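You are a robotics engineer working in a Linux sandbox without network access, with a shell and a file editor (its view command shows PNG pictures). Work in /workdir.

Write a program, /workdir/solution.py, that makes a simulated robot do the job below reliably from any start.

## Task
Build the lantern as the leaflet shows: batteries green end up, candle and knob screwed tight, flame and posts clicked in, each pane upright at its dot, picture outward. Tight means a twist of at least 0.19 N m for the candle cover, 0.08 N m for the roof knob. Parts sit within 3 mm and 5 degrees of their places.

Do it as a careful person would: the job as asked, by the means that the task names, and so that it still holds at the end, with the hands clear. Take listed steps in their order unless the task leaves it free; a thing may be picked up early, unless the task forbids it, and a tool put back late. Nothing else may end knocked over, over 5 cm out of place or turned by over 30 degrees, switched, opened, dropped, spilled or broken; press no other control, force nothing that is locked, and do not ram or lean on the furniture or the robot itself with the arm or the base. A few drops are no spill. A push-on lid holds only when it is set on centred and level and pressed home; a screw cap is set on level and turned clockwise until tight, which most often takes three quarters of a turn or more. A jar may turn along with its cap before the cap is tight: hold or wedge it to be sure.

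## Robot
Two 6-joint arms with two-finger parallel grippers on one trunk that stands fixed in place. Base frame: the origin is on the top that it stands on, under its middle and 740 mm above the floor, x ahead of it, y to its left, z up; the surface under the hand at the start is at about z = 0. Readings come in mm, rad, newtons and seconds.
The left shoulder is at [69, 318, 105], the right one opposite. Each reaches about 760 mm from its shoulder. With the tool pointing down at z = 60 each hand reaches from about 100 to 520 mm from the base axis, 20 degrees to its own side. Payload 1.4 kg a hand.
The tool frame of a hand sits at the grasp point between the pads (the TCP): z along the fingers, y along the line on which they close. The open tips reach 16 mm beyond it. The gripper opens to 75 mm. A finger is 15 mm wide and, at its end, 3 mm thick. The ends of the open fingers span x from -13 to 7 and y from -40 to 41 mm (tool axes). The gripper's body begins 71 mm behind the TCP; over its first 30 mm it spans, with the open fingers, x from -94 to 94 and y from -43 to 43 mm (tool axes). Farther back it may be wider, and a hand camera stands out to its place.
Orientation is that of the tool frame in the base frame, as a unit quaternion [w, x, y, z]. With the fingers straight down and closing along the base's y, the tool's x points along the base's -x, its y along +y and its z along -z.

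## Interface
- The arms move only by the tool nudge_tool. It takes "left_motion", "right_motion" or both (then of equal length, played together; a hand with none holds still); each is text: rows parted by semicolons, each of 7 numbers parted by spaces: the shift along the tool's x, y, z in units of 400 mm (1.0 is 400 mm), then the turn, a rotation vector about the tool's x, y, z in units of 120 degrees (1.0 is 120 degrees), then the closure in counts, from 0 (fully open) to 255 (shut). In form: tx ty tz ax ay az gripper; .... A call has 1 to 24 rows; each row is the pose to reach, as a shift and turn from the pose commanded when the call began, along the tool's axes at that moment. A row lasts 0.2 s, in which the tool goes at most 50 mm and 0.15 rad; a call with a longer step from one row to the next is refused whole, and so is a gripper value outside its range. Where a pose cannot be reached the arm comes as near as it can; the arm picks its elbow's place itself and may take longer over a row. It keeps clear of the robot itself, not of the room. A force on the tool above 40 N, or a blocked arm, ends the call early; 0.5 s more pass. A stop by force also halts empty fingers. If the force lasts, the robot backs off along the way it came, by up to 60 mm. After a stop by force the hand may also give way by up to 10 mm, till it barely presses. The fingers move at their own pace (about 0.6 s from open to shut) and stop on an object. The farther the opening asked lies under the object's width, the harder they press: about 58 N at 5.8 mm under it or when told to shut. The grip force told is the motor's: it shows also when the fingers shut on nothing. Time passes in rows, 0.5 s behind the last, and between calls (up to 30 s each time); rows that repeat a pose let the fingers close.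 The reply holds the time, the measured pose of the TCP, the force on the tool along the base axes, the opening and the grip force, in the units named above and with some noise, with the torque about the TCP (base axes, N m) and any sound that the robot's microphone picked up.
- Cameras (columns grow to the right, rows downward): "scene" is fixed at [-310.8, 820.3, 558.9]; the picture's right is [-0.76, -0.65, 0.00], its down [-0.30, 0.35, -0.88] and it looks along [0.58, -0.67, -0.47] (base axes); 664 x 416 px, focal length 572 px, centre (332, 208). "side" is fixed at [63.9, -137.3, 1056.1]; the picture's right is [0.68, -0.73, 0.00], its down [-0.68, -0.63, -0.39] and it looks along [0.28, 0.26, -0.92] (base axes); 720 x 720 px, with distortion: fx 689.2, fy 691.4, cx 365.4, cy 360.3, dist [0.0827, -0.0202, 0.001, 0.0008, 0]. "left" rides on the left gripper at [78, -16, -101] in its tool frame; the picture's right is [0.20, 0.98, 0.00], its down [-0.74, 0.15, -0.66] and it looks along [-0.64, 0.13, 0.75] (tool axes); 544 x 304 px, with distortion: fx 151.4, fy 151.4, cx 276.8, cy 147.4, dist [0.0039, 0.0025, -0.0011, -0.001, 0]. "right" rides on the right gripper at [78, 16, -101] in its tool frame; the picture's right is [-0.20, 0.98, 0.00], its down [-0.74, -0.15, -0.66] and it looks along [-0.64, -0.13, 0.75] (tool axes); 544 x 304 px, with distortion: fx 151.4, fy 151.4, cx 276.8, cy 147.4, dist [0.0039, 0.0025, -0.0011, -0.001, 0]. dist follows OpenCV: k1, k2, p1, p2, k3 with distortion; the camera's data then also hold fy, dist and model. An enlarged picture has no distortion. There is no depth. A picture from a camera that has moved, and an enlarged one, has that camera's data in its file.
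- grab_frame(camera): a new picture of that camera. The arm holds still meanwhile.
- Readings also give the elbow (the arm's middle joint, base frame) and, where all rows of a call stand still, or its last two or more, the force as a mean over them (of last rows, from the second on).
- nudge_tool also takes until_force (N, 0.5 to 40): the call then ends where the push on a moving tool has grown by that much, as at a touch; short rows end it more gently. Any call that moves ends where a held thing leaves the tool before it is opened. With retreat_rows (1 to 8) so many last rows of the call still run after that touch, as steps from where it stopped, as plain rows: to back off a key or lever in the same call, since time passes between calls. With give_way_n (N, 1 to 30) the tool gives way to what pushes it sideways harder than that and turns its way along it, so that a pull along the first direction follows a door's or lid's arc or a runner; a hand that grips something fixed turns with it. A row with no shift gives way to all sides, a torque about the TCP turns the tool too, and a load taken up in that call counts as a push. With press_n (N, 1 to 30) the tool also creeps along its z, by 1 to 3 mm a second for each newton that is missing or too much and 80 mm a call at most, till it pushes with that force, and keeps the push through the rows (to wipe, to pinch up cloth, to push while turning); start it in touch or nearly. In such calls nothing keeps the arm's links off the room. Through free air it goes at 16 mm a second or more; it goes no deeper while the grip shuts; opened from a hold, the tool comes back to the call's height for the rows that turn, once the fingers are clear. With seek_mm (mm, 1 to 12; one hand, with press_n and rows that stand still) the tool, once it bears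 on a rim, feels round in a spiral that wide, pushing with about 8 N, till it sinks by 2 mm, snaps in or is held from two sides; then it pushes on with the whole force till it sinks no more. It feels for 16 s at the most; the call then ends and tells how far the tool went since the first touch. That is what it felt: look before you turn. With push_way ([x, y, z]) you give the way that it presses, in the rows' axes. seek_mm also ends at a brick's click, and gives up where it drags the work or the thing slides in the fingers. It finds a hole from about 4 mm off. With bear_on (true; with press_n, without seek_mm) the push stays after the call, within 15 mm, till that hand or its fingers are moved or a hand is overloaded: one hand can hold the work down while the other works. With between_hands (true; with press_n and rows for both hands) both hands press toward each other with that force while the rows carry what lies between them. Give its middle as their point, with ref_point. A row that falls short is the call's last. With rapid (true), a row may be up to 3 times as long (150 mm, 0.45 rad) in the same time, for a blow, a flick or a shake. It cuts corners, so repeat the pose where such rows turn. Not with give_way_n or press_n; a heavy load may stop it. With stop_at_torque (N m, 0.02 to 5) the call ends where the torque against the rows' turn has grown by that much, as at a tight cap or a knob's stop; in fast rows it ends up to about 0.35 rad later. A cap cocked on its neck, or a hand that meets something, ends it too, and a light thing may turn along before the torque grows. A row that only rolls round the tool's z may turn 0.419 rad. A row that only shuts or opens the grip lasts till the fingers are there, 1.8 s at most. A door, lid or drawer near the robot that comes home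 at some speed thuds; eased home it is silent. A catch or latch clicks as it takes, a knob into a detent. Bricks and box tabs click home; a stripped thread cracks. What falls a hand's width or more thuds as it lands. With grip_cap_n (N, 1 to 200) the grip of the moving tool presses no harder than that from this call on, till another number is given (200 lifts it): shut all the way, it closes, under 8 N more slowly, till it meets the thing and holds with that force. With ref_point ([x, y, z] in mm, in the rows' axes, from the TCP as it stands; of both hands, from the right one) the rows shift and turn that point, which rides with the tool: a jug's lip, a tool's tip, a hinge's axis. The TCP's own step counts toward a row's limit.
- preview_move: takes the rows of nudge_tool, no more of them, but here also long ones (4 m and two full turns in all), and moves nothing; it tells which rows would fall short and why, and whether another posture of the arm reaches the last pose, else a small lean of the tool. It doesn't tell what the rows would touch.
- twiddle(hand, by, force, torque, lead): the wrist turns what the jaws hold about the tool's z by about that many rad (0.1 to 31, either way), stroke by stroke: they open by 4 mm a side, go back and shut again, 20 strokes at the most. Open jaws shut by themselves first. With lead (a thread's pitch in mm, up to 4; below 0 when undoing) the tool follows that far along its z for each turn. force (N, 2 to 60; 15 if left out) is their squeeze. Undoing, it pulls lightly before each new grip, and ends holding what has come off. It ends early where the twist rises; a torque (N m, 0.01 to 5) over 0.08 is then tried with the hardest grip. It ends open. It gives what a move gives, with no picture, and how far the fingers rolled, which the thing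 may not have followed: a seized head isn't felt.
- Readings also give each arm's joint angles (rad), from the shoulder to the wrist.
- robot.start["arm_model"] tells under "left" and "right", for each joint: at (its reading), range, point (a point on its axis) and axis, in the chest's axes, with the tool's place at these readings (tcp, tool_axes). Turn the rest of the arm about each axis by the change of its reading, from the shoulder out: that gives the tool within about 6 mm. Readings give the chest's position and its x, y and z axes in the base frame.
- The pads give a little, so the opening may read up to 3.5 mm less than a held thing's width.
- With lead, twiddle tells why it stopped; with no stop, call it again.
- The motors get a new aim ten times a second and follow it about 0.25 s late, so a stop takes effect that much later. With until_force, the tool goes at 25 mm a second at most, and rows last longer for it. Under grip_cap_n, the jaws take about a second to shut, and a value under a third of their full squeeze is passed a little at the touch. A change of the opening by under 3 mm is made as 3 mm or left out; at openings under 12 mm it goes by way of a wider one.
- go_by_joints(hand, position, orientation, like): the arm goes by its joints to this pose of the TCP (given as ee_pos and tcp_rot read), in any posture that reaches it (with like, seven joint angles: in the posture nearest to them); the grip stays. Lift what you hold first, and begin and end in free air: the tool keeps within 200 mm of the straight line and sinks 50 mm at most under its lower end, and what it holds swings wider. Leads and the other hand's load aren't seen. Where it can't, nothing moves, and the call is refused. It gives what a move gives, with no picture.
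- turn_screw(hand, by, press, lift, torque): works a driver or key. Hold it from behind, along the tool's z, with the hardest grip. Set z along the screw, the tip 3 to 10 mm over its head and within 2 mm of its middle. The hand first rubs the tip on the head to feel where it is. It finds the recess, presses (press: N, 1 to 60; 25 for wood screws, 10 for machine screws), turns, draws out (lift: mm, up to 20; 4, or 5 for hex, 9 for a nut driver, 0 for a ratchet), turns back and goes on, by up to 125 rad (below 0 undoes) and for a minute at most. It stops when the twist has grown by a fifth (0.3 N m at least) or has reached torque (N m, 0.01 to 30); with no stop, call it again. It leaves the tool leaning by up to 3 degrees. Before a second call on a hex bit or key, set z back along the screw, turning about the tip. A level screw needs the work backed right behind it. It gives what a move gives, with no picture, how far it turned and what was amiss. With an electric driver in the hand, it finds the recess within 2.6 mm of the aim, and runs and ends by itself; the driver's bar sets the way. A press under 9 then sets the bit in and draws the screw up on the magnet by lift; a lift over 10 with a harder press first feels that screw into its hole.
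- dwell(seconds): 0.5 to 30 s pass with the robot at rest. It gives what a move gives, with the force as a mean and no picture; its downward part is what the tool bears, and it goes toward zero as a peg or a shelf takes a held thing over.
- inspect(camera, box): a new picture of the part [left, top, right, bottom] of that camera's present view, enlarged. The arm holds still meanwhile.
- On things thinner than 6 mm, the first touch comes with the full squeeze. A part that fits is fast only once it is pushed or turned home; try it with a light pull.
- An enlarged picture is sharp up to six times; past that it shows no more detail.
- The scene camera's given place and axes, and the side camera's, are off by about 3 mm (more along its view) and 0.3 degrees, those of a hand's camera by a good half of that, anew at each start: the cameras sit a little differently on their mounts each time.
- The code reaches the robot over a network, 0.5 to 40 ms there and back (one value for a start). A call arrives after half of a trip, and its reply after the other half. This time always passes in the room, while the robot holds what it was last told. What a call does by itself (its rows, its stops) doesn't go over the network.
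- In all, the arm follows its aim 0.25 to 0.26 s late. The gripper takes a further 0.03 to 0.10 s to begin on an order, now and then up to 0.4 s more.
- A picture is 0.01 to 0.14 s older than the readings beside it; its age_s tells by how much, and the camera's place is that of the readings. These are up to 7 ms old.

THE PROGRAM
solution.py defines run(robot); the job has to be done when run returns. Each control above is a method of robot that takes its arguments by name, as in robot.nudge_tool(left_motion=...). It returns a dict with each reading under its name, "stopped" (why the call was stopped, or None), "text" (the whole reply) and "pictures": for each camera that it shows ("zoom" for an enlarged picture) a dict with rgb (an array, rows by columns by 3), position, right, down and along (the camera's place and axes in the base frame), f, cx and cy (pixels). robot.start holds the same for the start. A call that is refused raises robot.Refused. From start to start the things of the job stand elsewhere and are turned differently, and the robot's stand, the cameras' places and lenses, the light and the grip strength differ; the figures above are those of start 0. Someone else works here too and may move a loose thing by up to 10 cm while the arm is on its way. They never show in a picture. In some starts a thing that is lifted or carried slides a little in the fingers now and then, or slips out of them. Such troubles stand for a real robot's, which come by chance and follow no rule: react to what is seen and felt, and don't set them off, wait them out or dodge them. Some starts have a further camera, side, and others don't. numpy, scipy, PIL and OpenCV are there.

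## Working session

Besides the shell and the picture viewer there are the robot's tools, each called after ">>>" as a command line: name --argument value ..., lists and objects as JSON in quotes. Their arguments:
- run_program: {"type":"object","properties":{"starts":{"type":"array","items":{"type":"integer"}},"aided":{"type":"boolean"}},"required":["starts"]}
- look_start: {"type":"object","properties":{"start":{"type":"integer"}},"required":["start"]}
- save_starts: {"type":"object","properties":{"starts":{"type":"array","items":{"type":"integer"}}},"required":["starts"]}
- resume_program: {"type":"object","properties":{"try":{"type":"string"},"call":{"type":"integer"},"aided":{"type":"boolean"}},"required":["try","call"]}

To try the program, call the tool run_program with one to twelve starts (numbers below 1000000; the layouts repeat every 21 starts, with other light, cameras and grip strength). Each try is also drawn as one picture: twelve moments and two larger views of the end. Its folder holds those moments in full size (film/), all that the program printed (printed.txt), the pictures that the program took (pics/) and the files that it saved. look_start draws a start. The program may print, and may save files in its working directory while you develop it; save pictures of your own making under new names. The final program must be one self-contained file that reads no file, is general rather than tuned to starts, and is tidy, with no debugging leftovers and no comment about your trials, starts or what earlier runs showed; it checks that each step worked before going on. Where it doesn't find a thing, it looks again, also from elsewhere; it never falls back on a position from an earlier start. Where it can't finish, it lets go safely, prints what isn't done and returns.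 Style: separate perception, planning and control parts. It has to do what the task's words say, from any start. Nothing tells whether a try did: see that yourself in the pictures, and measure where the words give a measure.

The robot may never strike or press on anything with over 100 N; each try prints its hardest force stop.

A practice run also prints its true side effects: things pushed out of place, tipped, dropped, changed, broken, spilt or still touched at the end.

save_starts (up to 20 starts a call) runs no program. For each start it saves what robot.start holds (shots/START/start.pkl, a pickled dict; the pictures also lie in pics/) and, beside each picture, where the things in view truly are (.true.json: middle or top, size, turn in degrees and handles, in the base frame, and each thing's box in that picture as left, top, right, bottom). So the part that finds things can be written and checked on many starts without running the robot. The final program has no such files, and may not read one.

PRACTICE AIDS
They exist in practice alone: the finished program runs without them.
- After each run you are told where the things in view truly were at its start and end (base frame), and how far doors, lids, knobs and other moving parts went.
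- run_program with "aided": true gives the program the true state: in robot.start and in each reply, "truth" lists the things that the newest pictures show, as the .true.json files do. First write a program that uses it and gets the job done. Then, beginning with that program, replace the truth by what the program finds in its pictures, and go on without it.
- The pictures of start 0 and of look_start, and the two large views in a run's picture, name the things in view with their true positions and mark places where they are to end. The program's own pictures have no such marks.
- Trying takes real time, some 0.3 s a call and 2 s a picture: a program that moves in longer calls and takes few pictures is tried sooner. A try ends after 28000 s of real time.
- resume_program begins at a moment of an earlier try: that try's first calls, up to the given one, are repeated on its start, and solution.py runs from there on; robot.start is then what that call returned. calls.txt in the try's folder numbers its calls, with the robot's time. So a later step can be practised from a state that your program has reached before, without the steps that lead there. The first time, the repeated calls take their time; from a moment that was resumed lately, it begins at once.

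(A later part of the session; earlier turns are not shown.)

```bash
cd /workdir && cat src/k_skills.py
```

```text
# ============================================================================
# Control: handling parts
# ============================================================================

def squeezed(kind, T, tool, grip):
    """Where a thing at T ends when the fingers of this tool close on it; one that is met askew may stay half so."""
    across = tool[:3, 1]
    T = about(apply(tool, (0, 0, 10)), turn_onto(T[:3, :3] @ (grip[:3, 1] * (1, 1, 0.5)), across)) @ T
    middle = apply(T, grip[:3, 3] if kind.folds else kind.holds[0][0])
    return shift(*across * ((tool[:3, 3] - middle) @ across)) @ T


class Worker:
    """Takes, carries and seats parts, looking before and after each move."""

    def __init__(self, belief, eyes, arms):
        self.belief, self.eyes, self.arms = belief, eyes, arms
        self.clicks_before, self.grip = 0, None

    # ---- looking

    def outline(self, thing):
        return apply(self.belief.frame(thing), np.vstack([thing.kind.corners, thing.kind.middle]))

    def check(self, cameras, thing, may_hide=False):
        """Looks at a thing, which has to be about where it is believed to be."""
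        if self.eyes.look(cameras, [thing], self.outline(thing)).get(thing, may_hide) < Eyes.ENOUGH:
            raise Lost(thing)

    def watch(self, hand, point, things, postures_to_come):
        """Brings the other hand's camera to look at a point from the side."""
        belief, mate = self.belief, OTHER[hand]
        own = unit((self.eyes.eye(hand)[:3, 3] - point)[:2])

        def wish(offsets):
            distance = np.linalg.norm(offsets, axis=1)
            return ((distance - 200) / 110) ** 2 + ((offsets[:, 2] / distance - 0.45) / 0.3) ** 2 + 1.5 * (unit(offsets[:, :2]) @ own) ** 2

        room = Room(belief, mate, other=np.vstack([belief.posture(hand), postures_to_come]))
        goal = viewpoint(self.eyes, mate, [point], wish, room, belief.balls(hand), things, 32.0)
        if goal is not None:
            self.arms.go(mate, goal)

    def study_joint(self, cameras, thing, seat):
        """Looks at a part together with what it goes into."""
        mouth = seat.place(self.belief) @ shift(0, 0, seat.mouths[0] + thing.kind.low[2])
        points = np.vstack([self.outline(thing), apply(mouth, ring(max(thing.kind.radius, 45), 0))])
        return self.eyes.look(cameras, [thing] + seat.marks, points, 10)

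    def confirm(self, cameras, thing, seat, shares=()):
        """Studies a joint, and makes sure that both of its sides have been seen."""
        shares = dict(shares)
        for some in (cameras, ["scene", "side"]):
            for seen, share in self.study_joint(some, thing, seat).items():
                shares[seen] = max(share, shares.get(seen, 0))
            missing = [] if shares.get(thing, 0) >= Eyes.ENOUGH else [thing]
            if max(shares.get(mark, 0) for mark in seat.marks) < Eyes.ENOUGH:
                missing.insert(0, root_of(seat.parent))
            if not missing:
                return
        raise Lost(missing[0])

    def offset(self, thing, seat):
        """How far a part is from its seat: sideways at its worst corner, and in height."""
        kind = thing.kind
        T = inverse(seat.place(self.belief)) @ self.belief.frame(thing)
        feet = kind.corners[::2] if kind.folds else vec(0, 0, kind.low[2])[None]
        moves = apply(T, feet) - feet
        return float(np.linalg.norm(moves[:, :2], axis=1).max()), float(moves[:, 2].mean())

    def seated(self, seat):
        aside, height = self.offset(seat.occupant, seat)
        return aside < 2 and abs(height) < 1.5 and tilt_of(self.belief.frame(seat.occupant)) < 3.5 * DEG

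    def filled(self, seat):
        """Whether a part sits right in a seat, and has been made fast if the seat asks for that."""
        return seat.occupant is not None and (seat.fast or not (seat.clicks or seat.twist)) and self.seated(seat)

    def entered(self, seat):
        aside, height = self.offset(seat.occupant, seat)
        return aside < 2.5 and height < seat.mouths[-1] - 1.5 and (seat.clicks or tilt_of(self.belief.frame(seat.occupant)) < 8 * DEG)

    def touched(self, thing, seat, much=1.0):
        """Allows for a part and the lantern having shifted in a contact."""
        self.belief.loosen(root_of(seat.parent), much * spreads(0.7, 0, 0, 0.01))
        if seat.parent.kind in (FRAME, ROOF):
            self.belief.loosen(seat.parent, much * spreads(0.2, 0.4, 0.003, 0.003))
        if thing.parent in HANDS:
            self.belief.loosen(thing, much * vec(0.4, 0.2, 0.4, 0.01, 0.02, 0.005), self.belief.frame(thing.parent) @ shift(0, 0, 6))

    # ---- taking and letting go

    def reach(self, hand, tool, opening=None):
        """Takes a hand to a pose, with the other one out of the way."""
        goal = self.arms.postures_for(hand, tool)[0]
        if travel(self.belief.posture(OTHER[hand]), REST) > 60:
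            self.arms.go(OTHER[hand], REST)
        self.arms.go(hand, goal, opening)
        self.arms.learn_sag(hand)

    def straddle(self, thing, hand, grip):
        """Comes down on a thing by sight, with the fingers open."""
        belief, arms, kind = self.belief, self.arms, thing.kind

        def tool(height):
            return raised(belief.foot(hand), belief.frame(thing) @ grip, height)

        hover = float(hover_for(kind, belief.frame(thing), tool(0)))
        opening = grasp_costs(belief, hand, thing, tool(0))[1]
        thing.tried.append(tool(0))
        self.reach(hand, tool(hover), opening)
        self.check([hand], thing)
        for height in (hover - 10, 10):
            arms.hover(hand, tool(height))
            self.check([hand], thing, may_hide=True)
        for way in ((8, 0), (0,), (0,)):
            arms.creep(hand, *(tool(height) for height in way), step=4)
            self.eyes.look([hand], [thing], self.outline(thing))
            miss = apply(inverse(tool(0)) @ belief.frame(hand), (0, 0, 8)) - (0, 0, 8)
            trace("miss", miss.round(1))
            if math.hypot(miss[0], miss[2]) < 3.5 and abs(miss[1]) < 5:
                return
            if norm(miss) > 6:
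                break
        raise Trouble(f"the fingers do not come down round the {kind.name}")

    def grasp(self, thing, hand, grip):
        self.straddle(thing, hand, grip)
        self.shut(thing, hand)

    def shut(self, thing, hand):
        self.arms.set_opening(hand, 0)
        if abs(self.belief.opening[hand] - thing.kind.width + 1.5) > 3.5:
            raise Lost(thing)

    def take_hold(self, thing, hand, grip):
        """Takes in that a thing now rides between the fingers."""
        belief = self.belief
        T, self.grip = squeezed(thing.kind, belief.frame(thing), belief.frame(hand), grip), grip
        belief.put(thing, T, vec(0.7, 0.15, 0.7, 0.01, 0.03, 0.01), hand, belief.frame(hand) @ shift(0, 0, 6))
        belief.loosen(thing, abs(grip[2, 1]) * spreads(3, 0, 0, 0.5), shift(*apply(T, thing.kind.middle)))

    def lift(self, hand, height):
        self.arms.hover(hand, *(raised(self.belief.foot(hand), self.belief.frame(hand), z) for z in (16, height)), step=9)

    def take_up(self, thing, hand, grip):
        """Lifts a thing on which the fingers have shut, and looks how it hangs."""
        self.take_hold(thing, hand, grip)
        self.lift(hand, 40)
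        self.belief.jolt(thing, 0.3)
        self.eyes.look([hand], [thing], self.outline(thing))

    def pick(self, thing, hand, grip):
        self.grasp(thing, hand, grip)
        thing.home = thing.home or (thing.parent, thing.local)
        self.take_up(thing, hand, grip)

    def let_go(self, thing, hand):
        """Opens the fingers and lifts them clear of a thing."""
        self.arms.set_opening(hand, release_for(thing.kind))
        self.lift(hand, float(hover_for(thing.kind, self.belief.frame(thing), self.belief.frame(hand))))

    def leave_in(self, thing, seat, height):
        """Takes in that a part now stands in its seat, at about this height."""
        self.belief.put(thing, seat.place(self.belief) @ shift(0, 0, height), spreads(0.6, 3, 0.02, 0.015), seat.parent)
        seat.occupant = thing

    def release(self, thing, seat):
        """Leaves a held part in its seat, and looks how it sits there."""
        hand = thing.parent
        self.leave_in(thing, seat, max(self.offset(thing, seat)[1], 0))
        self.arms.relax(hand)
        self.let_go(thing, hand)
        self.touched(thing, seat)
        self.confirm([hand, OTHER[hand]], thing, seat)

    def withdraw(self, hand):
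        """Lifts a hand straight up, with its fingers open if they hold nothing, until it is clear of things."""
        belief, arms = self.belief, self.arms
        if not belief.held(hand) and arms.closure[hand] == 255:
            arms.set_opening(hand, belief.opening[hand] + 14)
        room, tool = Room(belief, hand), belief.frame(hand)
        Q = eased_postures(room.foot, [shift(0, 0, z) @ tool for z in range(0, 160, 10)], room.error)
        Q = Q[:max(np.argmin(np.append(room.slack(Q) > 0.0, False)), 1)]
        gaps = room.clearance(np.nan_to_num(Q), 0.5)
        rise = 10 * np.argmax(np.minimum(gaps, 20))
        if rise:
            arms.line(hand, shift(0, 0, rise) @ tool, step=8)

    def find_in_hand(self, thing):
        """Looks how a thing has slid in the fingers."""
        for much in (1.0, 2.0):
            self.belief.jolt(thing, much)
            if self.eyes.look([thing.parent], [thing], self.outline(thing), 25).get(thing, 0) >= Eyes.ENOUGH:
                return
        raise Lost(thing)

    # ---- seating

    def tool_for(self, thing, seat, height):
        return seat.place(self.belief) @ shift(0, 0, height) @ inverse(thing.local)

    def approach(self, thing, seat):
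        """Brings a held part over its seat, turned as suits the arm, with the other hand watching."""
        belief, hand, kind, top = self.belief, thing.parent, thing.kind, seat.mouths[0]
        cost = turn_costs(belief, thing, seat)
        if not np.isfinite(cost).any():
            raise Trouble(f"the {kind.name} cannot reach its seat in this grip")
        seat.local = seat.local @ likenesses(kind)[cost.argmin()]
        self.reach(hand, self.tool_for(thing, seat, top + 14))
        self.touched(thing, seat, 2)
        shares = self.study_joint([hand], thing, seat)
        lower = postures(belief.foot(hand), np.array([self.tool_for(thing, seat, z) for z in (0, top / 2)]))
        self.watch(hand, apply(seat.place(belief), (0, 0, top + kind.low[2])), [thing, seat.parent], lower)
        self.confirm([OTHER[hand]], thing, seat, shares)

    def gauge(self, thing, seat, touched=0.0):
        """Looks with both hands' cameras how far a held part is from its seat, after a contact that was so hard."""
        self.touched(thing, seat, touched)
        self.study_joint([thing.parent, OTHER[thing.parent]], thing, seat)
        return self.offset(thing, seat)

    def aim(self, thing, seat, mouth):
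        """Brings a held part to hang just over an opening, well centred. Tells its height."""
        self.arms.hover(thing.parent, self.tool_for(thing, seat, mouth + 4.5), step=8)
        for leeway in (0.0, 0.15, 0.3, 1.5, 3.0):
            aside, height = self.gauge(thing, seat)
            trace("aim", (aside, height - mouth))
            if aside < seat.play + leeway and height < mouth + 6.5 + 3 * leeway:
                return height
            self.arms.creep(thing.parent, self.tool_for(thing, seat, mouth + 3))
        raise Trouble(f"the {thing.kind.name} cannot be brought over its seat")

    def enter(self, thing, seat, mouth):
        """Feels a held part into an opening, lifting and aiming anew when it lands on the rim."""
        arms, hand, snug = self.arms, thing.parent, thing.kind in (FLAME, KNOB)
        for _ in range(8):
            height = self.aim(thing, seat, mouth)
            arms.creep(hand, self.tool_for(thing, seat, height - 0.5), self.tool_for(thing, seat, mouth - 4.5))
            for newtons in (0, 4, 8):
                if newtons:
                    arms.press(hand, apply(self.belief.frame(thing), (0, 0, 0)), newtons)
                aside, height = self.gauge(thing, seat, 1)
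                trace("down", newtons, (aside, height - mouth))
                if height < mouth - 2.5 and aside < 2.5:
                    return
                if snug and (height < mouth - 0.8 and aside < 1.2 or newtons == 8 and aside < 0.6):
                    return
                if aside > seat.play + 0.8:
                    break
        raise Trouble(f"the {thing.kind.name} does not go in")

    def lower(self, thing, seat, goal):
        """Slides a part that has entered down to this height."""
        height = self.offset(thing, seat)[1]
        while height > goal + 30:
            self.arms.line(thing.parent, self.tool_for(thing, seat, height - 28), step=5)
            before, height = height, self.gauge(thing, seat, 1)[1]
            trace("lower", self.offset(thing, seat))
            if height > before - 8:
                raise Trouble(f"the {thing.kind.name} is stuck")
        self.arms.line(thing.parent, self.tool_for(thing, seat, goal), step=4)

    def push_home(self, thing, seat):
        """Pushes a held part down, harder each time, until it has clicked or has come to its floor."""
        arms, hand = self.arms, thing.parent
        for newtons in (12, 20, 27, 33) if seat.clicks else (3, 8, 16):
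            if seat.clicks and tilt_of(self.belief.frame(thing)) > 4 * DEG:
                arms.creep(hand, self.tool_for(thing, seat, self.offset(thing, seat)[1]))
            stopped = arms.press(hand, apply(self.belief.frame(thing), (0, 0, 0)), newtons)
            arms.relax(hand)
            height, clicked = self.gauge(thing, seat, 2)[1], arms.clicks > self.clicks_before
            trace("push", newtons, self.offset(thing, seat), clicked, round(tilt_of(self.belief.frame(thing)) / DEG))
            if height < 1.5 and (clicked or not seat.clicks) or height < 0.5 and newtons > 30:
                return True
            if stopped:
                break
        return False

    def fasten(self, thing, seat):
        """Pushes or screws home a held part that is in its seat, and lets go of it."""
        seat.fast = False
        thing.tried.append(self.belief.frame(thing.parent))
        try:
            seat.fast = self.screw(thing, seat) if seat.twist else self.push_home(thing, seat)
        finally:
            if thing.parent in HANDS:
                self.release(thing, seat)

    def insert(self, thing, seat):
        """Takes a held part all the way into its seat, and leaves it there."""
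        self.approach(thing, seat)
        self.clicks_before = self.arms.clicks
        for mouth in seat.mouths:
            if mouth != seat.mouths[0]:
                self.lower(thing, seat, mouth + 8)
            self.enter(thing, seat, mouth)
        if not seat.clicks and not seat.twist or self.offset(thing, seat)[1] > 7:
            self.lower(thing, seat, -2)
        self.fasten(thing, seat)

    def refit(self, thing, seat, hand, grip):
        """Takes hold again of a part that is in its seat but not home, and fastens it."""
        belief = self.belief
        T = belief.frame(thing)
        lower = postures(belief.foot(hand), np.array([shift(0, 0, z) @ T @ grip for z in (0, 40)]))
        self.grasp(thing, hand, grip)
        self.take_hold(thing, hand, grip)
        seat.local = seat.local @ turn_z(yaw_of(inverse(seat.place(belief)) @ belief.frame(thing)) * (thing.kind.folds == 0))
        self.clicks_before = self.arms.clicks
        try:
            self.watch(hand, T[:3, 3], [thing, seat.parent], lower)
        finally:
            self.fasten(thing, seat)

    def stand(self, thing, tool):
        """Lowers a held part onto the table, with the tool about at this pose."""
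        belief, arms, hand, kind = self.belief, self.arms, thing.parent, thing.kind

        def above(height):
            return shift(0, 0, height) @ on_table(kind, tool @ thing.local) @ inverse(thing.local)

        self.reach(hand, above(30))
        self.eyes.look([hand], [thing], self.outline(thing))
        arms.hover(hand, above(7))
        arms.line(hand, above(-2.5), step=2)
        arms.relax(hand)
        T = belief.frame(thing)
        belief.put(thing, on_table(kind, T if tilt_of(T) > 0.7 else flattened(T)), spreads(3, 0.3, 0.02, 0.06))

    def set_down(self, thing, tool):
        """Leaves a held part on the table."""
        hand = thing.parent
        self.stand(thing, tool)
        self.let_go(thing, hand)
        self.check([hand], thing)

    def straighten(self, thing, tool):
        """Rests a part that has slid in the fingers on the table, and takes it again as it was taken at first."""
        hand = thing.parent
        self.stand(thing, tool)
        self.arms.set_opening(hand, release_for(thing.kind))
        self.eyes.look([hand], [thing], self.outline(thing))
        self.arms.creep(hand, self.belief.frame(thing) @ self.grip, step=4)
        self.shut(thing, hand)
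        self.take_up(thing, hand, self.grip)

    def square_up(self, thing, hand, grip):
        """Turns a lying part that is met askew by nearly shutting the fingers on it; a squeeze might shoot it away."""
        belief, kind = self.belief, thing.kind
        self.straddle(thing, hand, grip)
        for gap in (12, 7, 2):
            self.arms.set_opening(hand, kind.width + gap)
        belief.put(thing, on_table(kind, squeezed(kind, belief.frame(thing), belief.frame(hand), grip)), spreads(4, 0.3, 0.02, 0.4))
        self.let_go(thing, hand)
        self.check([hand], thing)

    def shift_over(self, thing, hand, grip, tool):
        """Moves a part to another place on the table."""
        if abs(grip[2, 1]) > 0.55:
            return self.square_up(thing, hand, grip)
        self.pick(thing, hand, grip)
        self.set_down(thing, tool)

    # ---- turning

    def arc(self, tool, centre, angle, room, proven=0.0):
        """Poses of a tool round an upright axis, as far toward this angle as the arm has room or has proven to have."""
        steps = np.arange(1, int(abs(angle) / 0.1) + 1) * math.copysign(0.1, angle)
        tools = shift(*centre) @ turns(2, steps) @ shift(*-centre) @ tool
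        Q = postures(room.foot, tools)
        own, slack = room.own_gap(np.nan_to_num(Q)), room.slack(Q)
        able = (slack > 0.05) & (Q[:, 2] > 0.5) & (room.clearance(np.nan_to_num(Q)) > 2) & (own >= np.minimum(own[:1], 16))
        passable = able | (np.abs(steps) < proven) & (slack > 0.01)
        ends = np.flatnonzero(able[:np.argmin(np.append(passable, False))])
        return tools[:ends.max(initial=-1) + 1]

    def regrip(self, thing, seat, room, gone):
        """Lets go of a part on its thread, after having turned it so far, and takes it again as far back as the arm goes."""
        belief, arms, hand = self.belief, self.arms, thing.parent

        def facing():
            T = belief.frame(thing)
            return T @ turn_z(yaw_of(inverse(T) @ belief.frame(hand) @ inverse(self.grip)))

        arms.relax(hand)
        belief.put(thing, seat.place(belief) @ shift(0, 0, self.offset(thing, seat)[1]), spreads(0.2, 0.4, 0.005), seat.parent)
        seat.occupant = thing
        arms.set_opening(hand, open_for(thing.kind))
        T = facing()
        tools = self.arc(T @ self.grip, T[:3, 3], 4.2, room, gone)
        if len(tools):
            self.arms.swing(hand, tools, T[:3, 3])
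        self.touched(thing, seat)
        self.confirm([OTHER[hand], hand], thing, seat)
        thing.local = inverse(belief.frame(seat.parent)) @ facing()
        arms.creep(hand, belief.frame(thing) @ self.grip)
        self.shut(thing, hand)
        self.take_hold(thing, hand, self.grip)

    def screw(self, thing, seat):
        """Turns a held part down its thread until it stands still under the seat's twist.

        The hand's push holds the lantern on the table, so the twist stays below what turns the lantern along.
        It gives up a grip in which the arm has hardly any room to turn.
        """
        belief, hand, base = self.belief, thing.parent, root_of(seat.parent)
        room = Room(belief, hand, open_for(thing.kind), ignore=[thing])
        firm = 45 * seat.twist - 2
        newtons, turned, height = 4.0, [0.0], self.offset(thing, seat)[1]
        while sum(turned) < 25 + 70 / seat.pitch and newtons < firm + 13:
            centre, free = belief.frame(thing)[:3, 3], ((height - 0.6) / seat.pitch - 0.25) * 2 * math.pi
            span = 0.25 if newtons >= firm else np.clip(free / 2, 0.5, 4.2)
            tools = self.arc(belief.frame(hand), centre, -span - 0.01, room)
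            stroke, stopped = 0.1 * len(tools), None
            if len(tools) >= 2:
                turned[-1] += stroke
                before, dragged = inverse(belief.frame(base)) @ belief.frame(thing), 0.3 * stroke * (stroke < 0.8)
                stopped = self.arms.swing(hand, tools, centre, newtons)
                felt = self.arms.reply[hand + "_ft_torque"][2]
                belief.put(base, belief.frame(base) @ turn_z(-dragged), spreads(1.5, 0.1, 0.002, max(dragged, 0.05)))
                self.touched(thing, seat)
                self.confirm([OTHER[hand], hand], thing, seat)
                gained = stroke + wrap(yaw_of(before) - yaw_of(inverse(belief.frame(base)) @ belief.frame(thing)) - stroke)
                height = self.offset(thing, seat)[1]
                trace("screw", (stroke, gained, felt, height))
                if gained < 0.3 * stroke and not stopped:
                    if newtons >= firm and felt >= seat.twist * (0.75 if newtons > firm + 3 else 1):
                        print(f"The {seat.name} stands still under a twist of {felt:.2f} N m.")
                        return height < 1.1
                    newtons = max(newtons + 4, firm)
                elif height < 0.3 * seat.pitch - 0.1 or gained < 0.7 * stroke:
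                    newtons = max(newtons, firm)
            if stopped or stroke < span - 0.1:
                if len(turned) > 3 and sum(turned[-3:]) < 0.9:
                    break
                self.regrip(thing, seat, room, 0.0 if stopped else turned[-1])
                turned.append(0.0)
        return False

    def slide(self, base, handles, goal):
        """Slides the lantern over the table to a pose, by one of the handles."""
        belief, arms = self.belief, self.arms
        for stretch in range(5):
            distance, angle = gap_between(belief.frame(base), goal)
            if distance < 10 and angle < 0.12:
                return
            hand, handle, grip, path = plan_slide(belief, base, handles, goal)
            if hand is None and stretch:
                return
            if hand is None:
                raise Trouble("the lantern cannot be slid")
            self.grasp(handle, hand, grip)
            start, tool = belief.frame(base), belief.frame(hand)
            self.arms.swing(hand, path @ inverse(path[0]) @ tool, tool[:3, 3])
            arms.relax(hand)
            belief.put(base, flattened(belief.frame(hand) @ inverse(tool) @ start), spreads(3, 0.1, 0.002, 0.04))
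            self.let_go(handle, hand)
            self.check([hand, "scene"], base)
            trace("slid", gap_between(belief.frame(base), goal))
```

```bash
cd /workdir && cat src/l_scout.py src/g_eyes.py; for s in 213 225 239; do echo == $s; cat runs/062_start$s/printed.txt; ls runs/062_start$s; done
```

```text
# ============================================================================
# Control: taking the cameras round the table
# ============================================================================

class Scout:
    """Moves the hands' cameras until all things have been found."""

    def __init__(self, belief, eyes, arms):
        self.belief, self.eyes, self.arms = belief, eyes, arms
        self.finder = Finder(belief, eyes)
        self.fixed = [camera for camera in eyes.lenses if camera not in HANDS]
        self.visits = []

    def study_fingers(self, hand):
        points = apply(self.belief.frame(hand), box_corners((-20, 7), (-55, 55), (-30, 16)))
        self.eyes.study(self.eyes.close_up(hand, points, 5), self.belief.fingers[hand].values(), jolts=False)

    def survey(self):
        """Finds the whole kit."""
        belief, arms, finder = self.belief, self.arms, self.finder
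        for hand in HANDS:
            arms.anchor(hand)
            arms.follow(hand, [belief.posture(hand) - vec(0, 0.5, 0, 0, 0, 0), REST], closure=0)
        for hand in HANDS:
            for k, posture in enumerate(SURVEY):
                arms.go(hand, posture * vec(SIDE[hand], 1, 1, 1, SIDE[hand], SIDE[hand]), margin=36)
                finder.scan(self.eyes.panorama(hand))
                if k < 3:
                    self.study_fingers(hand)
            arms.go(hand, REST)
        for camera in self.fixed:
            finder.scan(self.eyes.panorama(camera))
        tried = []
        while finder.missing() and len(tried) < 24:
            doubtful = [t for kind in finder.missing() for t in finder.loose(kind) if not finder.sure(t) and tried.count(t) < 3]
            tried.append(doubtful[0] if doubtful else None)
            self.peek(apply(belief.frame(tried[-1]), tried[-1].kind.middle) if doubtful else self.least_seen())
        if finder.missing():
            raise Trouble("not found: " + ", ".join(kind.name for kind in finder.missing()))
        finder.settle()

    def least_seen(self, centre=None, reach=160.0):
        """The spot that the cameras have seen least of, near a centre or near any known thing."""
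        centres = [self.belief.frame(t)[:3, 3] for t in self.finder.loose() if t.kind is not BAR] if centre is None else [centre]
        beyond = np.maximum(cdist(TABLE_SPOTS, centres or [np.zeros(3)]).min(1) - reach, 0)
        best = np.argmin(self.finder.covered + beyond / 120)
        self.finder.covered += 0.5 * (np.linalg.norm(TABLE_SPOTS - TABLE_SPOTS[best], axis=1) < 70)
        return TABLE_SPOTS[best]

    def go_to_see(self, point, distance, steepness, ignore):
        """Brings a hand's camera to see a point from a side that has not been tried. Tells which hand, if any."""
        belief = self.belief
        earlier = unit(np.reshape([eye for spot, eye in self.visits if norm(spot - point) < 80], (-1, 3)) - point)

        def wish(offsets):
            lengths, ways = np.linalg.norm(offsets, axis=1), unit(offsets)
            again = np.maximum((ways @ earlier.T).max(1, initial=0) - 0.8, 0)
            return ((lengths - distance) / 90) ** 2 + (np.maximum(steepness - ways[:, 2], 0) / 0.15) ** 2 + 25 * again

        near = "left" if point[1] > 0 else "right"
        for hand in sorted(HANDS, key=lambda h: (belief.held(h) is not None, h != near)):
            goal = viewpoint(self.eyes, hand, [point], wish, Room(belief, hand, other=REST), ignore=ignore, margin=40)
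            if goal is not None:
                self.arms.go(OTHER[hand], REST)
                self.arms.go(hand, goal, margin=36)
                self.visits.append((point, self.eyes.eye(hand)[:3, 3]))
                return hand
        return None

    def peek(self, point, reach=0.0):
        """Scans the table round a point."""
        belief = self.belief
        ignore = [t for t in belief.things if root_of(t).lost or norm(apply(belief.frame(t), t.kind.middle) - point) < 30]
        hand = self.go_to_see(point, 280, 0.72, ignore)
        if hand:
            self.finder.scan(self.eyes.panorama(hand), reach)

    def behold(self, thing):
        """Tells whether a thing shows on its parent, from one of several sides."""
        self.visits = []
        for _ in range(3):
            T = self.belief.frame(thing)
            hand = self.go_to_see(apply(T, thing.kind.middle + 0.3 * thing.kind.high * UP), 200, 0.4, [thing])
            if hand and self.eyes.look([hand], [thing, thing.parent], apply(T, thing.kind.points), 30).get(thing, 0) >= 0.5:
                return True
        return False

    def recover(self, thing):
        """Finds again a thing on the table that has been moved or has fallen."""
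        belief, finder = self.belief, self.finder
        last = belief.frame(thing)[:3, 3] * (1, 1, 0) + 10 * UP
        if thing.kind not in QUARRIES:
            raise Trouble(f"the {thing.kind.name} has fallen and cannot be taken up")
        thing.sightings, finder.covered[:], self.visits = [], 0, []
        belief.jolt(thing)
        for attempt in range(16):
            reach = 135 if attempt < 2 else 260 if attempt < 6 else 900
            if not thing.lost:
                self.peek(apply(belief.frame(thing), thing.kind.middle), reach)
            elif attempt in (2, 6):
                for hand in HANDS:
                    self.arms.go(hand, REST)
                for camera in self.fixed:
                    finder.scan(self.eyes.panorama(camera), reach)
            else:
                self.peek(self.least_seen(last, reach / 2) if attempt else last, reach)
            if not thing.lost and finder.sure(thing):
                return finder.rest(thing)
        thing.lost = True
        raise Trouble(f"the {thing.kind.name} is not to be found")


# ============================================================================
# Perception: looking at things
# ============================================================================

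def watches(view, thing):
    """Whether a picture is one hand's view of what the other holds, which shows a slide in the fingers best."""
    return view.camera in HANDS and thing.parent == OTHER[view.camera]


class Eyes:
    """Takes pictures and corrects the belief by them."""

    ENOUGH, GOOD, CLEAR = 0.42, 0.7, 0.85
    BLUR = vec(0.08, 0.08, 0.08, 0.0015, 0.0015, 0.0015)

    def __init__(self, robot, belief):
        self.robot, self.belief = robot, belief
        self.lenses = {name: View(name, picture) for name, picture in robot.start["pictures"].items()}

    def eye(self, camera):
        return self.belief.frame(self.belief.cameras[camera])

    def part(self, camera, box):
        reply = self.robot.inspect(camera=camera, box=[int(round(v)) for v in box])
        return View(camera, reply["pictures"]["zoom"], self.lenses[camera].grey)

    def panorama(self, camera):
        """All that a camera sees, pieced together from enlarged pictures."""
        lens, count = self.lenses[camera], 3 if camera in HANDS else 2
        size = vec(lens.width, lens.height)
        span = size / (count - 0.1)
        corners = itertools.product(*np.linspace(0, size - span, count).T)
        tiles = [self.robot.inspect(camera=camera, box=[int(v) for v in (*low, *(low + span))])["pictures"]["zoom"] for low in corners]
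        focal = tiles[0]["f"]
        gain = focal / lens.focal[0]
        centre, canvas = (lens.centre + 0.5) * gain, np.zeros((*(size[::-1] * gain).astype(int), 3), np.uint8)
        for tile in tiles:
            k = focal / tile["f"]
            warp = np.column_stack([k * np.eye(2), centre - 0.5 - k * vec(tile["cx"] - 0.5, tile["cy"] - 0.5)])
            cv2.warpAffine(np.asarray(tile["rgb"], np.uint8), warp, canvas.shape[1::-1], canvas, borderMode=cv2.BORDER_TRANSPARENT)
        return View(camera, dict(tiles[0], rgb=canvas, f=focal, fy=focal, cx=centre[0], cy=centre[1]), lens.grey).trimmed(0.022)

    def close_up(self, camera, points, margin):
        """An enlarged picture of these points and so many mm around them; None if they are out of view."""
        lens, local = self.lenses[camera], apply(inverse(self.eye(camera)), points)
        pixels = lens.project(local)
        seen = lens.inside(pixels, 4)
        if not seen.any():
            return None
        size = vec(lens.width, lens.height)
        border = margin * lens.focal[0] / local[seen, 2].min()
        low, high = pixels[seen].min(0) - border, pixels[seen].max(0) + border
        half = size / 2 * np.clip(((high - low) / size).max(), 1 / 6, 1)
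        middle = np.clip((low + high) / 2, half, size - half)
        return self.part(camera, np.concatenate([middle - half, middle + half]))

    def screens(self, camera, x=None):
        """What may hide something from a camera: bodies in its frame, and the arms' balls."""
        belief = self.belief
        back = inverse(belief.frame(belief.cameras[camera], x))
        things = belief.things + [finger for hand in HANDS for finger in belief.fingers[hand].values()]
        bodies = {thing: (back @ belief.frame(thing, x), thing.kind.shape.solids, thing.kind.skin) for thing in things}
        bodies.update({hand: (back @ belief.frame(hand, x), PALM, 2.0) for hand in HANDS})
        centres, radii = (np.concatenate(a) for a in zip(*([b[-COARSE_BALLS:] for b in belief.balls(hand)] for hand in HANDS)))
        centres = apply(back, centres)
        outside = np.linalg.norm(centres, axis=1) > radii + 3
        return bodies, (centres[outside], radii[outside])

    def sees(self, camera, points, but=()):
        """Which of these points a camera has in view."""
        local = apply(inverse(self.eye(camera)), points)
        bodies, balls = self.screens(camera)
        covered = hidden(local, [body for thing, body in bodies.items() if thing not in but], balls)
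        return self.lenses[camera].inside(self.lenses[camera].project(local), 4) & ~covered

    def study(self, view, things, jolts=True):
        """Corrects the belief by a picture. Tells for each thing in view the share of its edges that were found."""
        shares, things, tried = {}, list(things), set()
        if view is None:
            return shares
        fit, K = self.fit(view, things)
        while True:
            seen = {t: share for t, share, count in zip(things, fit.support, fit.counts) if count >= 8}
            shares.update(seen)
            if not seen:
                return shares
            worst = min(seen, key=seen.get)
            suspects = [t for t in seen if seen[t] < (self.CLEAR if watches(view, t) else self.GOOD) and root_of(t) not in tried]
            if jolts and suspects:
                suspect = min(suspects, key=seen.get)
                tried.add(root_of(suspect))
                fit, K = self.second_opinion(view, things, suspect, fit, K)
            elif seen[worst] >= self.ENOUGH:
                self.accept(fit, K)
                return shares
            elif len(seen) > 1:
                things = [t for t in seen if t is not worst]
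                fit, K = self.fit(view, things)
            else:
                return shares

    def accept(self, fit, K, only=None):
        """Takes a fit into the belief; or only what it tells of some things."""
        change, gain = K @ fit.x, K @ (np.eye(len(fit.x)) - fit.cov) @ K.T
        if only:
            others = np.ones(len(change), bool)
            for thing in only:
                others[thing.slot] = False
            change[others], gain[np.ix_(others, others)] = 0, 0
        self.belief.correct(change, gain)

    def second_opinion(self, view, things, suspect, fit, K):
        """Fits again under each guess at what has shifted, and keeps the one that explains much more."""
        belief, k, guesses = self.belief, things.index(suspect), []
        if view.camera in HANDS and len({root_of(t) for t, count in zip(things, fit.counts) if count >= 8}) > 1:
            guesses.append((belief.shake, view.camera))
        guesses.append((belief.jolt, suspect))
        if suspect.parent in HANDS:
            guesses += [(belief.slip, suspect, depth) for depth in (-8, 8, 16)]
        if root_of(suspect) is not suspect and not suspect.fixed:
            guesses.append((belief.unsettle, suspect))
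        before, least = belief.snapshot(), max(fit.support[k] + min(0.14, (1 - fit.support[k]) / 2), 0.58)
        best = fit.score + 7, before, fit, K
        for allow, *arguments in guesses:
            belief.restore(before)
            allow(*arguments)
            other, other_K = self.fit(view, things)
            if other.support[k] > least and other.score > best[0]:
                trace("jolted", allow.__name__, suspect.kind.name, fit.support[k], other.support[k], fit.score, other.score)
                best = other.score + 3, belief.snapshot(), other, other_K
        belief.restore(best[1])
        return best[2:]

    def fit(self, view, things):
        """Fits things to a picture. Gives the fit, and how the state follows from its unknowns."""
        belief, camera = self.belief, self.belief.cameras[view.camera]
        middles = [shift(*t.kind.middle) for t in things]
        weight = np.tile(vec(1, 1, 1, 50, 50, 50), len(things))
        G = np.vstack([belief.slope(t, camera, belief.frame(t) @ M) for t, M in zip(things, middles)]) * weight[:, None]
        blur = (np.tile(self.BLUR, len(things)) * weight) ** 2
        values, vectors = np.linalg.eigh(G @ belief.P @ G.T + np.diag(blur))
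        standard = vectors / np.sqrt(values)
        K, B = belief.P @ G.T @ standard, (blur / weight)[:, None] * standard

        def places(u):
            x = belief.x + K @ u
            back = inverse(belief.frame(camera, x))
            return [back @ belief.frame(t, x) @ M @ nudge_of(b) @ inverse(M) for t, M, b in zip(things, middles, (B @ u).reshape(-1, 6))]

        def screens(u):
            bodies, balls = self.screens(view.camera, x=belief.x + K @ u)
            return [([body for other, body in bodies.items() if other is not t], balls) for t in things]

        return Fit([(view, t.kind.shape) for t in things], places, screens, len(values)), K

    def look(self, cameras, things, points, margin=14):
        """Studies a close-up of these points from each camera that has them in view; tells the best shares."""
        best = {}
        for camera in cameras:
            if camera in self.lenses and self.sees(camera, points, but=things).any():
                for thing, share in self.study(self.close_up(camera, points, margin), things).items():
                    best[thing] = max(best.get(thing, 0), share)
        return best
== 213
The candle cover stands still under a twist of 0.57 N m.
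Another go at the top frame: the top frame has slipped out of the fingers.
Another go at the top frame: no free way for the right arm.
Another go at the top frame: the top frame is not where it was expected.
Another go at the top frame: no free way for the right arm.
Another go at the top frame: the top frame is not where it was expected.
Another go at the top frame: no free way for the right arm.
Another go at the top frame: the top frame is not where it was expected.
Not done: top frame and the steps after it (no free way for the right arm).
calls.txt
film
film.png
pics
printed.txt
solution.py
== 225
The candle cover stands still under a twist of 0.45 N m.
Another go at the fish pane: the fish pane does not go in.
Another go at the fish pane: the fish pane is stuck.
Another go at the fish pane: the fish pane cannot be brought over its seat.
Another go at the fish pane: the fish pane cannot be brought over its seat.
Another go at the fish pane: the fish pane is stuck.
Another go at the fish pane: the fish pane is stuck.
Another go at the fish pane: the fish pane is stuck.
Not done: fish pane and the steps after it (the fish pane is stuck).
calls.txt
film
film.png
pics
printed.txt
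solution.py
== 239
The candle cover stands still under a twist of 0.47 N m.
Another go at the flame: the flame is not where it was expected.
Another go at the flame: the flame is not where it was expected.
Another go at the flame: the flame is not to be found.
Another go at the flame: the flame is not where it was expected.
Another go at the flame: the right arm was stopped on its way: stopped in row 1 (right hand): the held thing left the tool; the commanded pose is now the measured one.
Another go at the flame: no way to bring the flame to its seat.
Another go at the flame: no way to bring the flame to its seat.
Not done: flame and the steps after it (no way to bring the flame to its seat).
calls.txt
film
film.png
pics
printed.txt
solution.py
```

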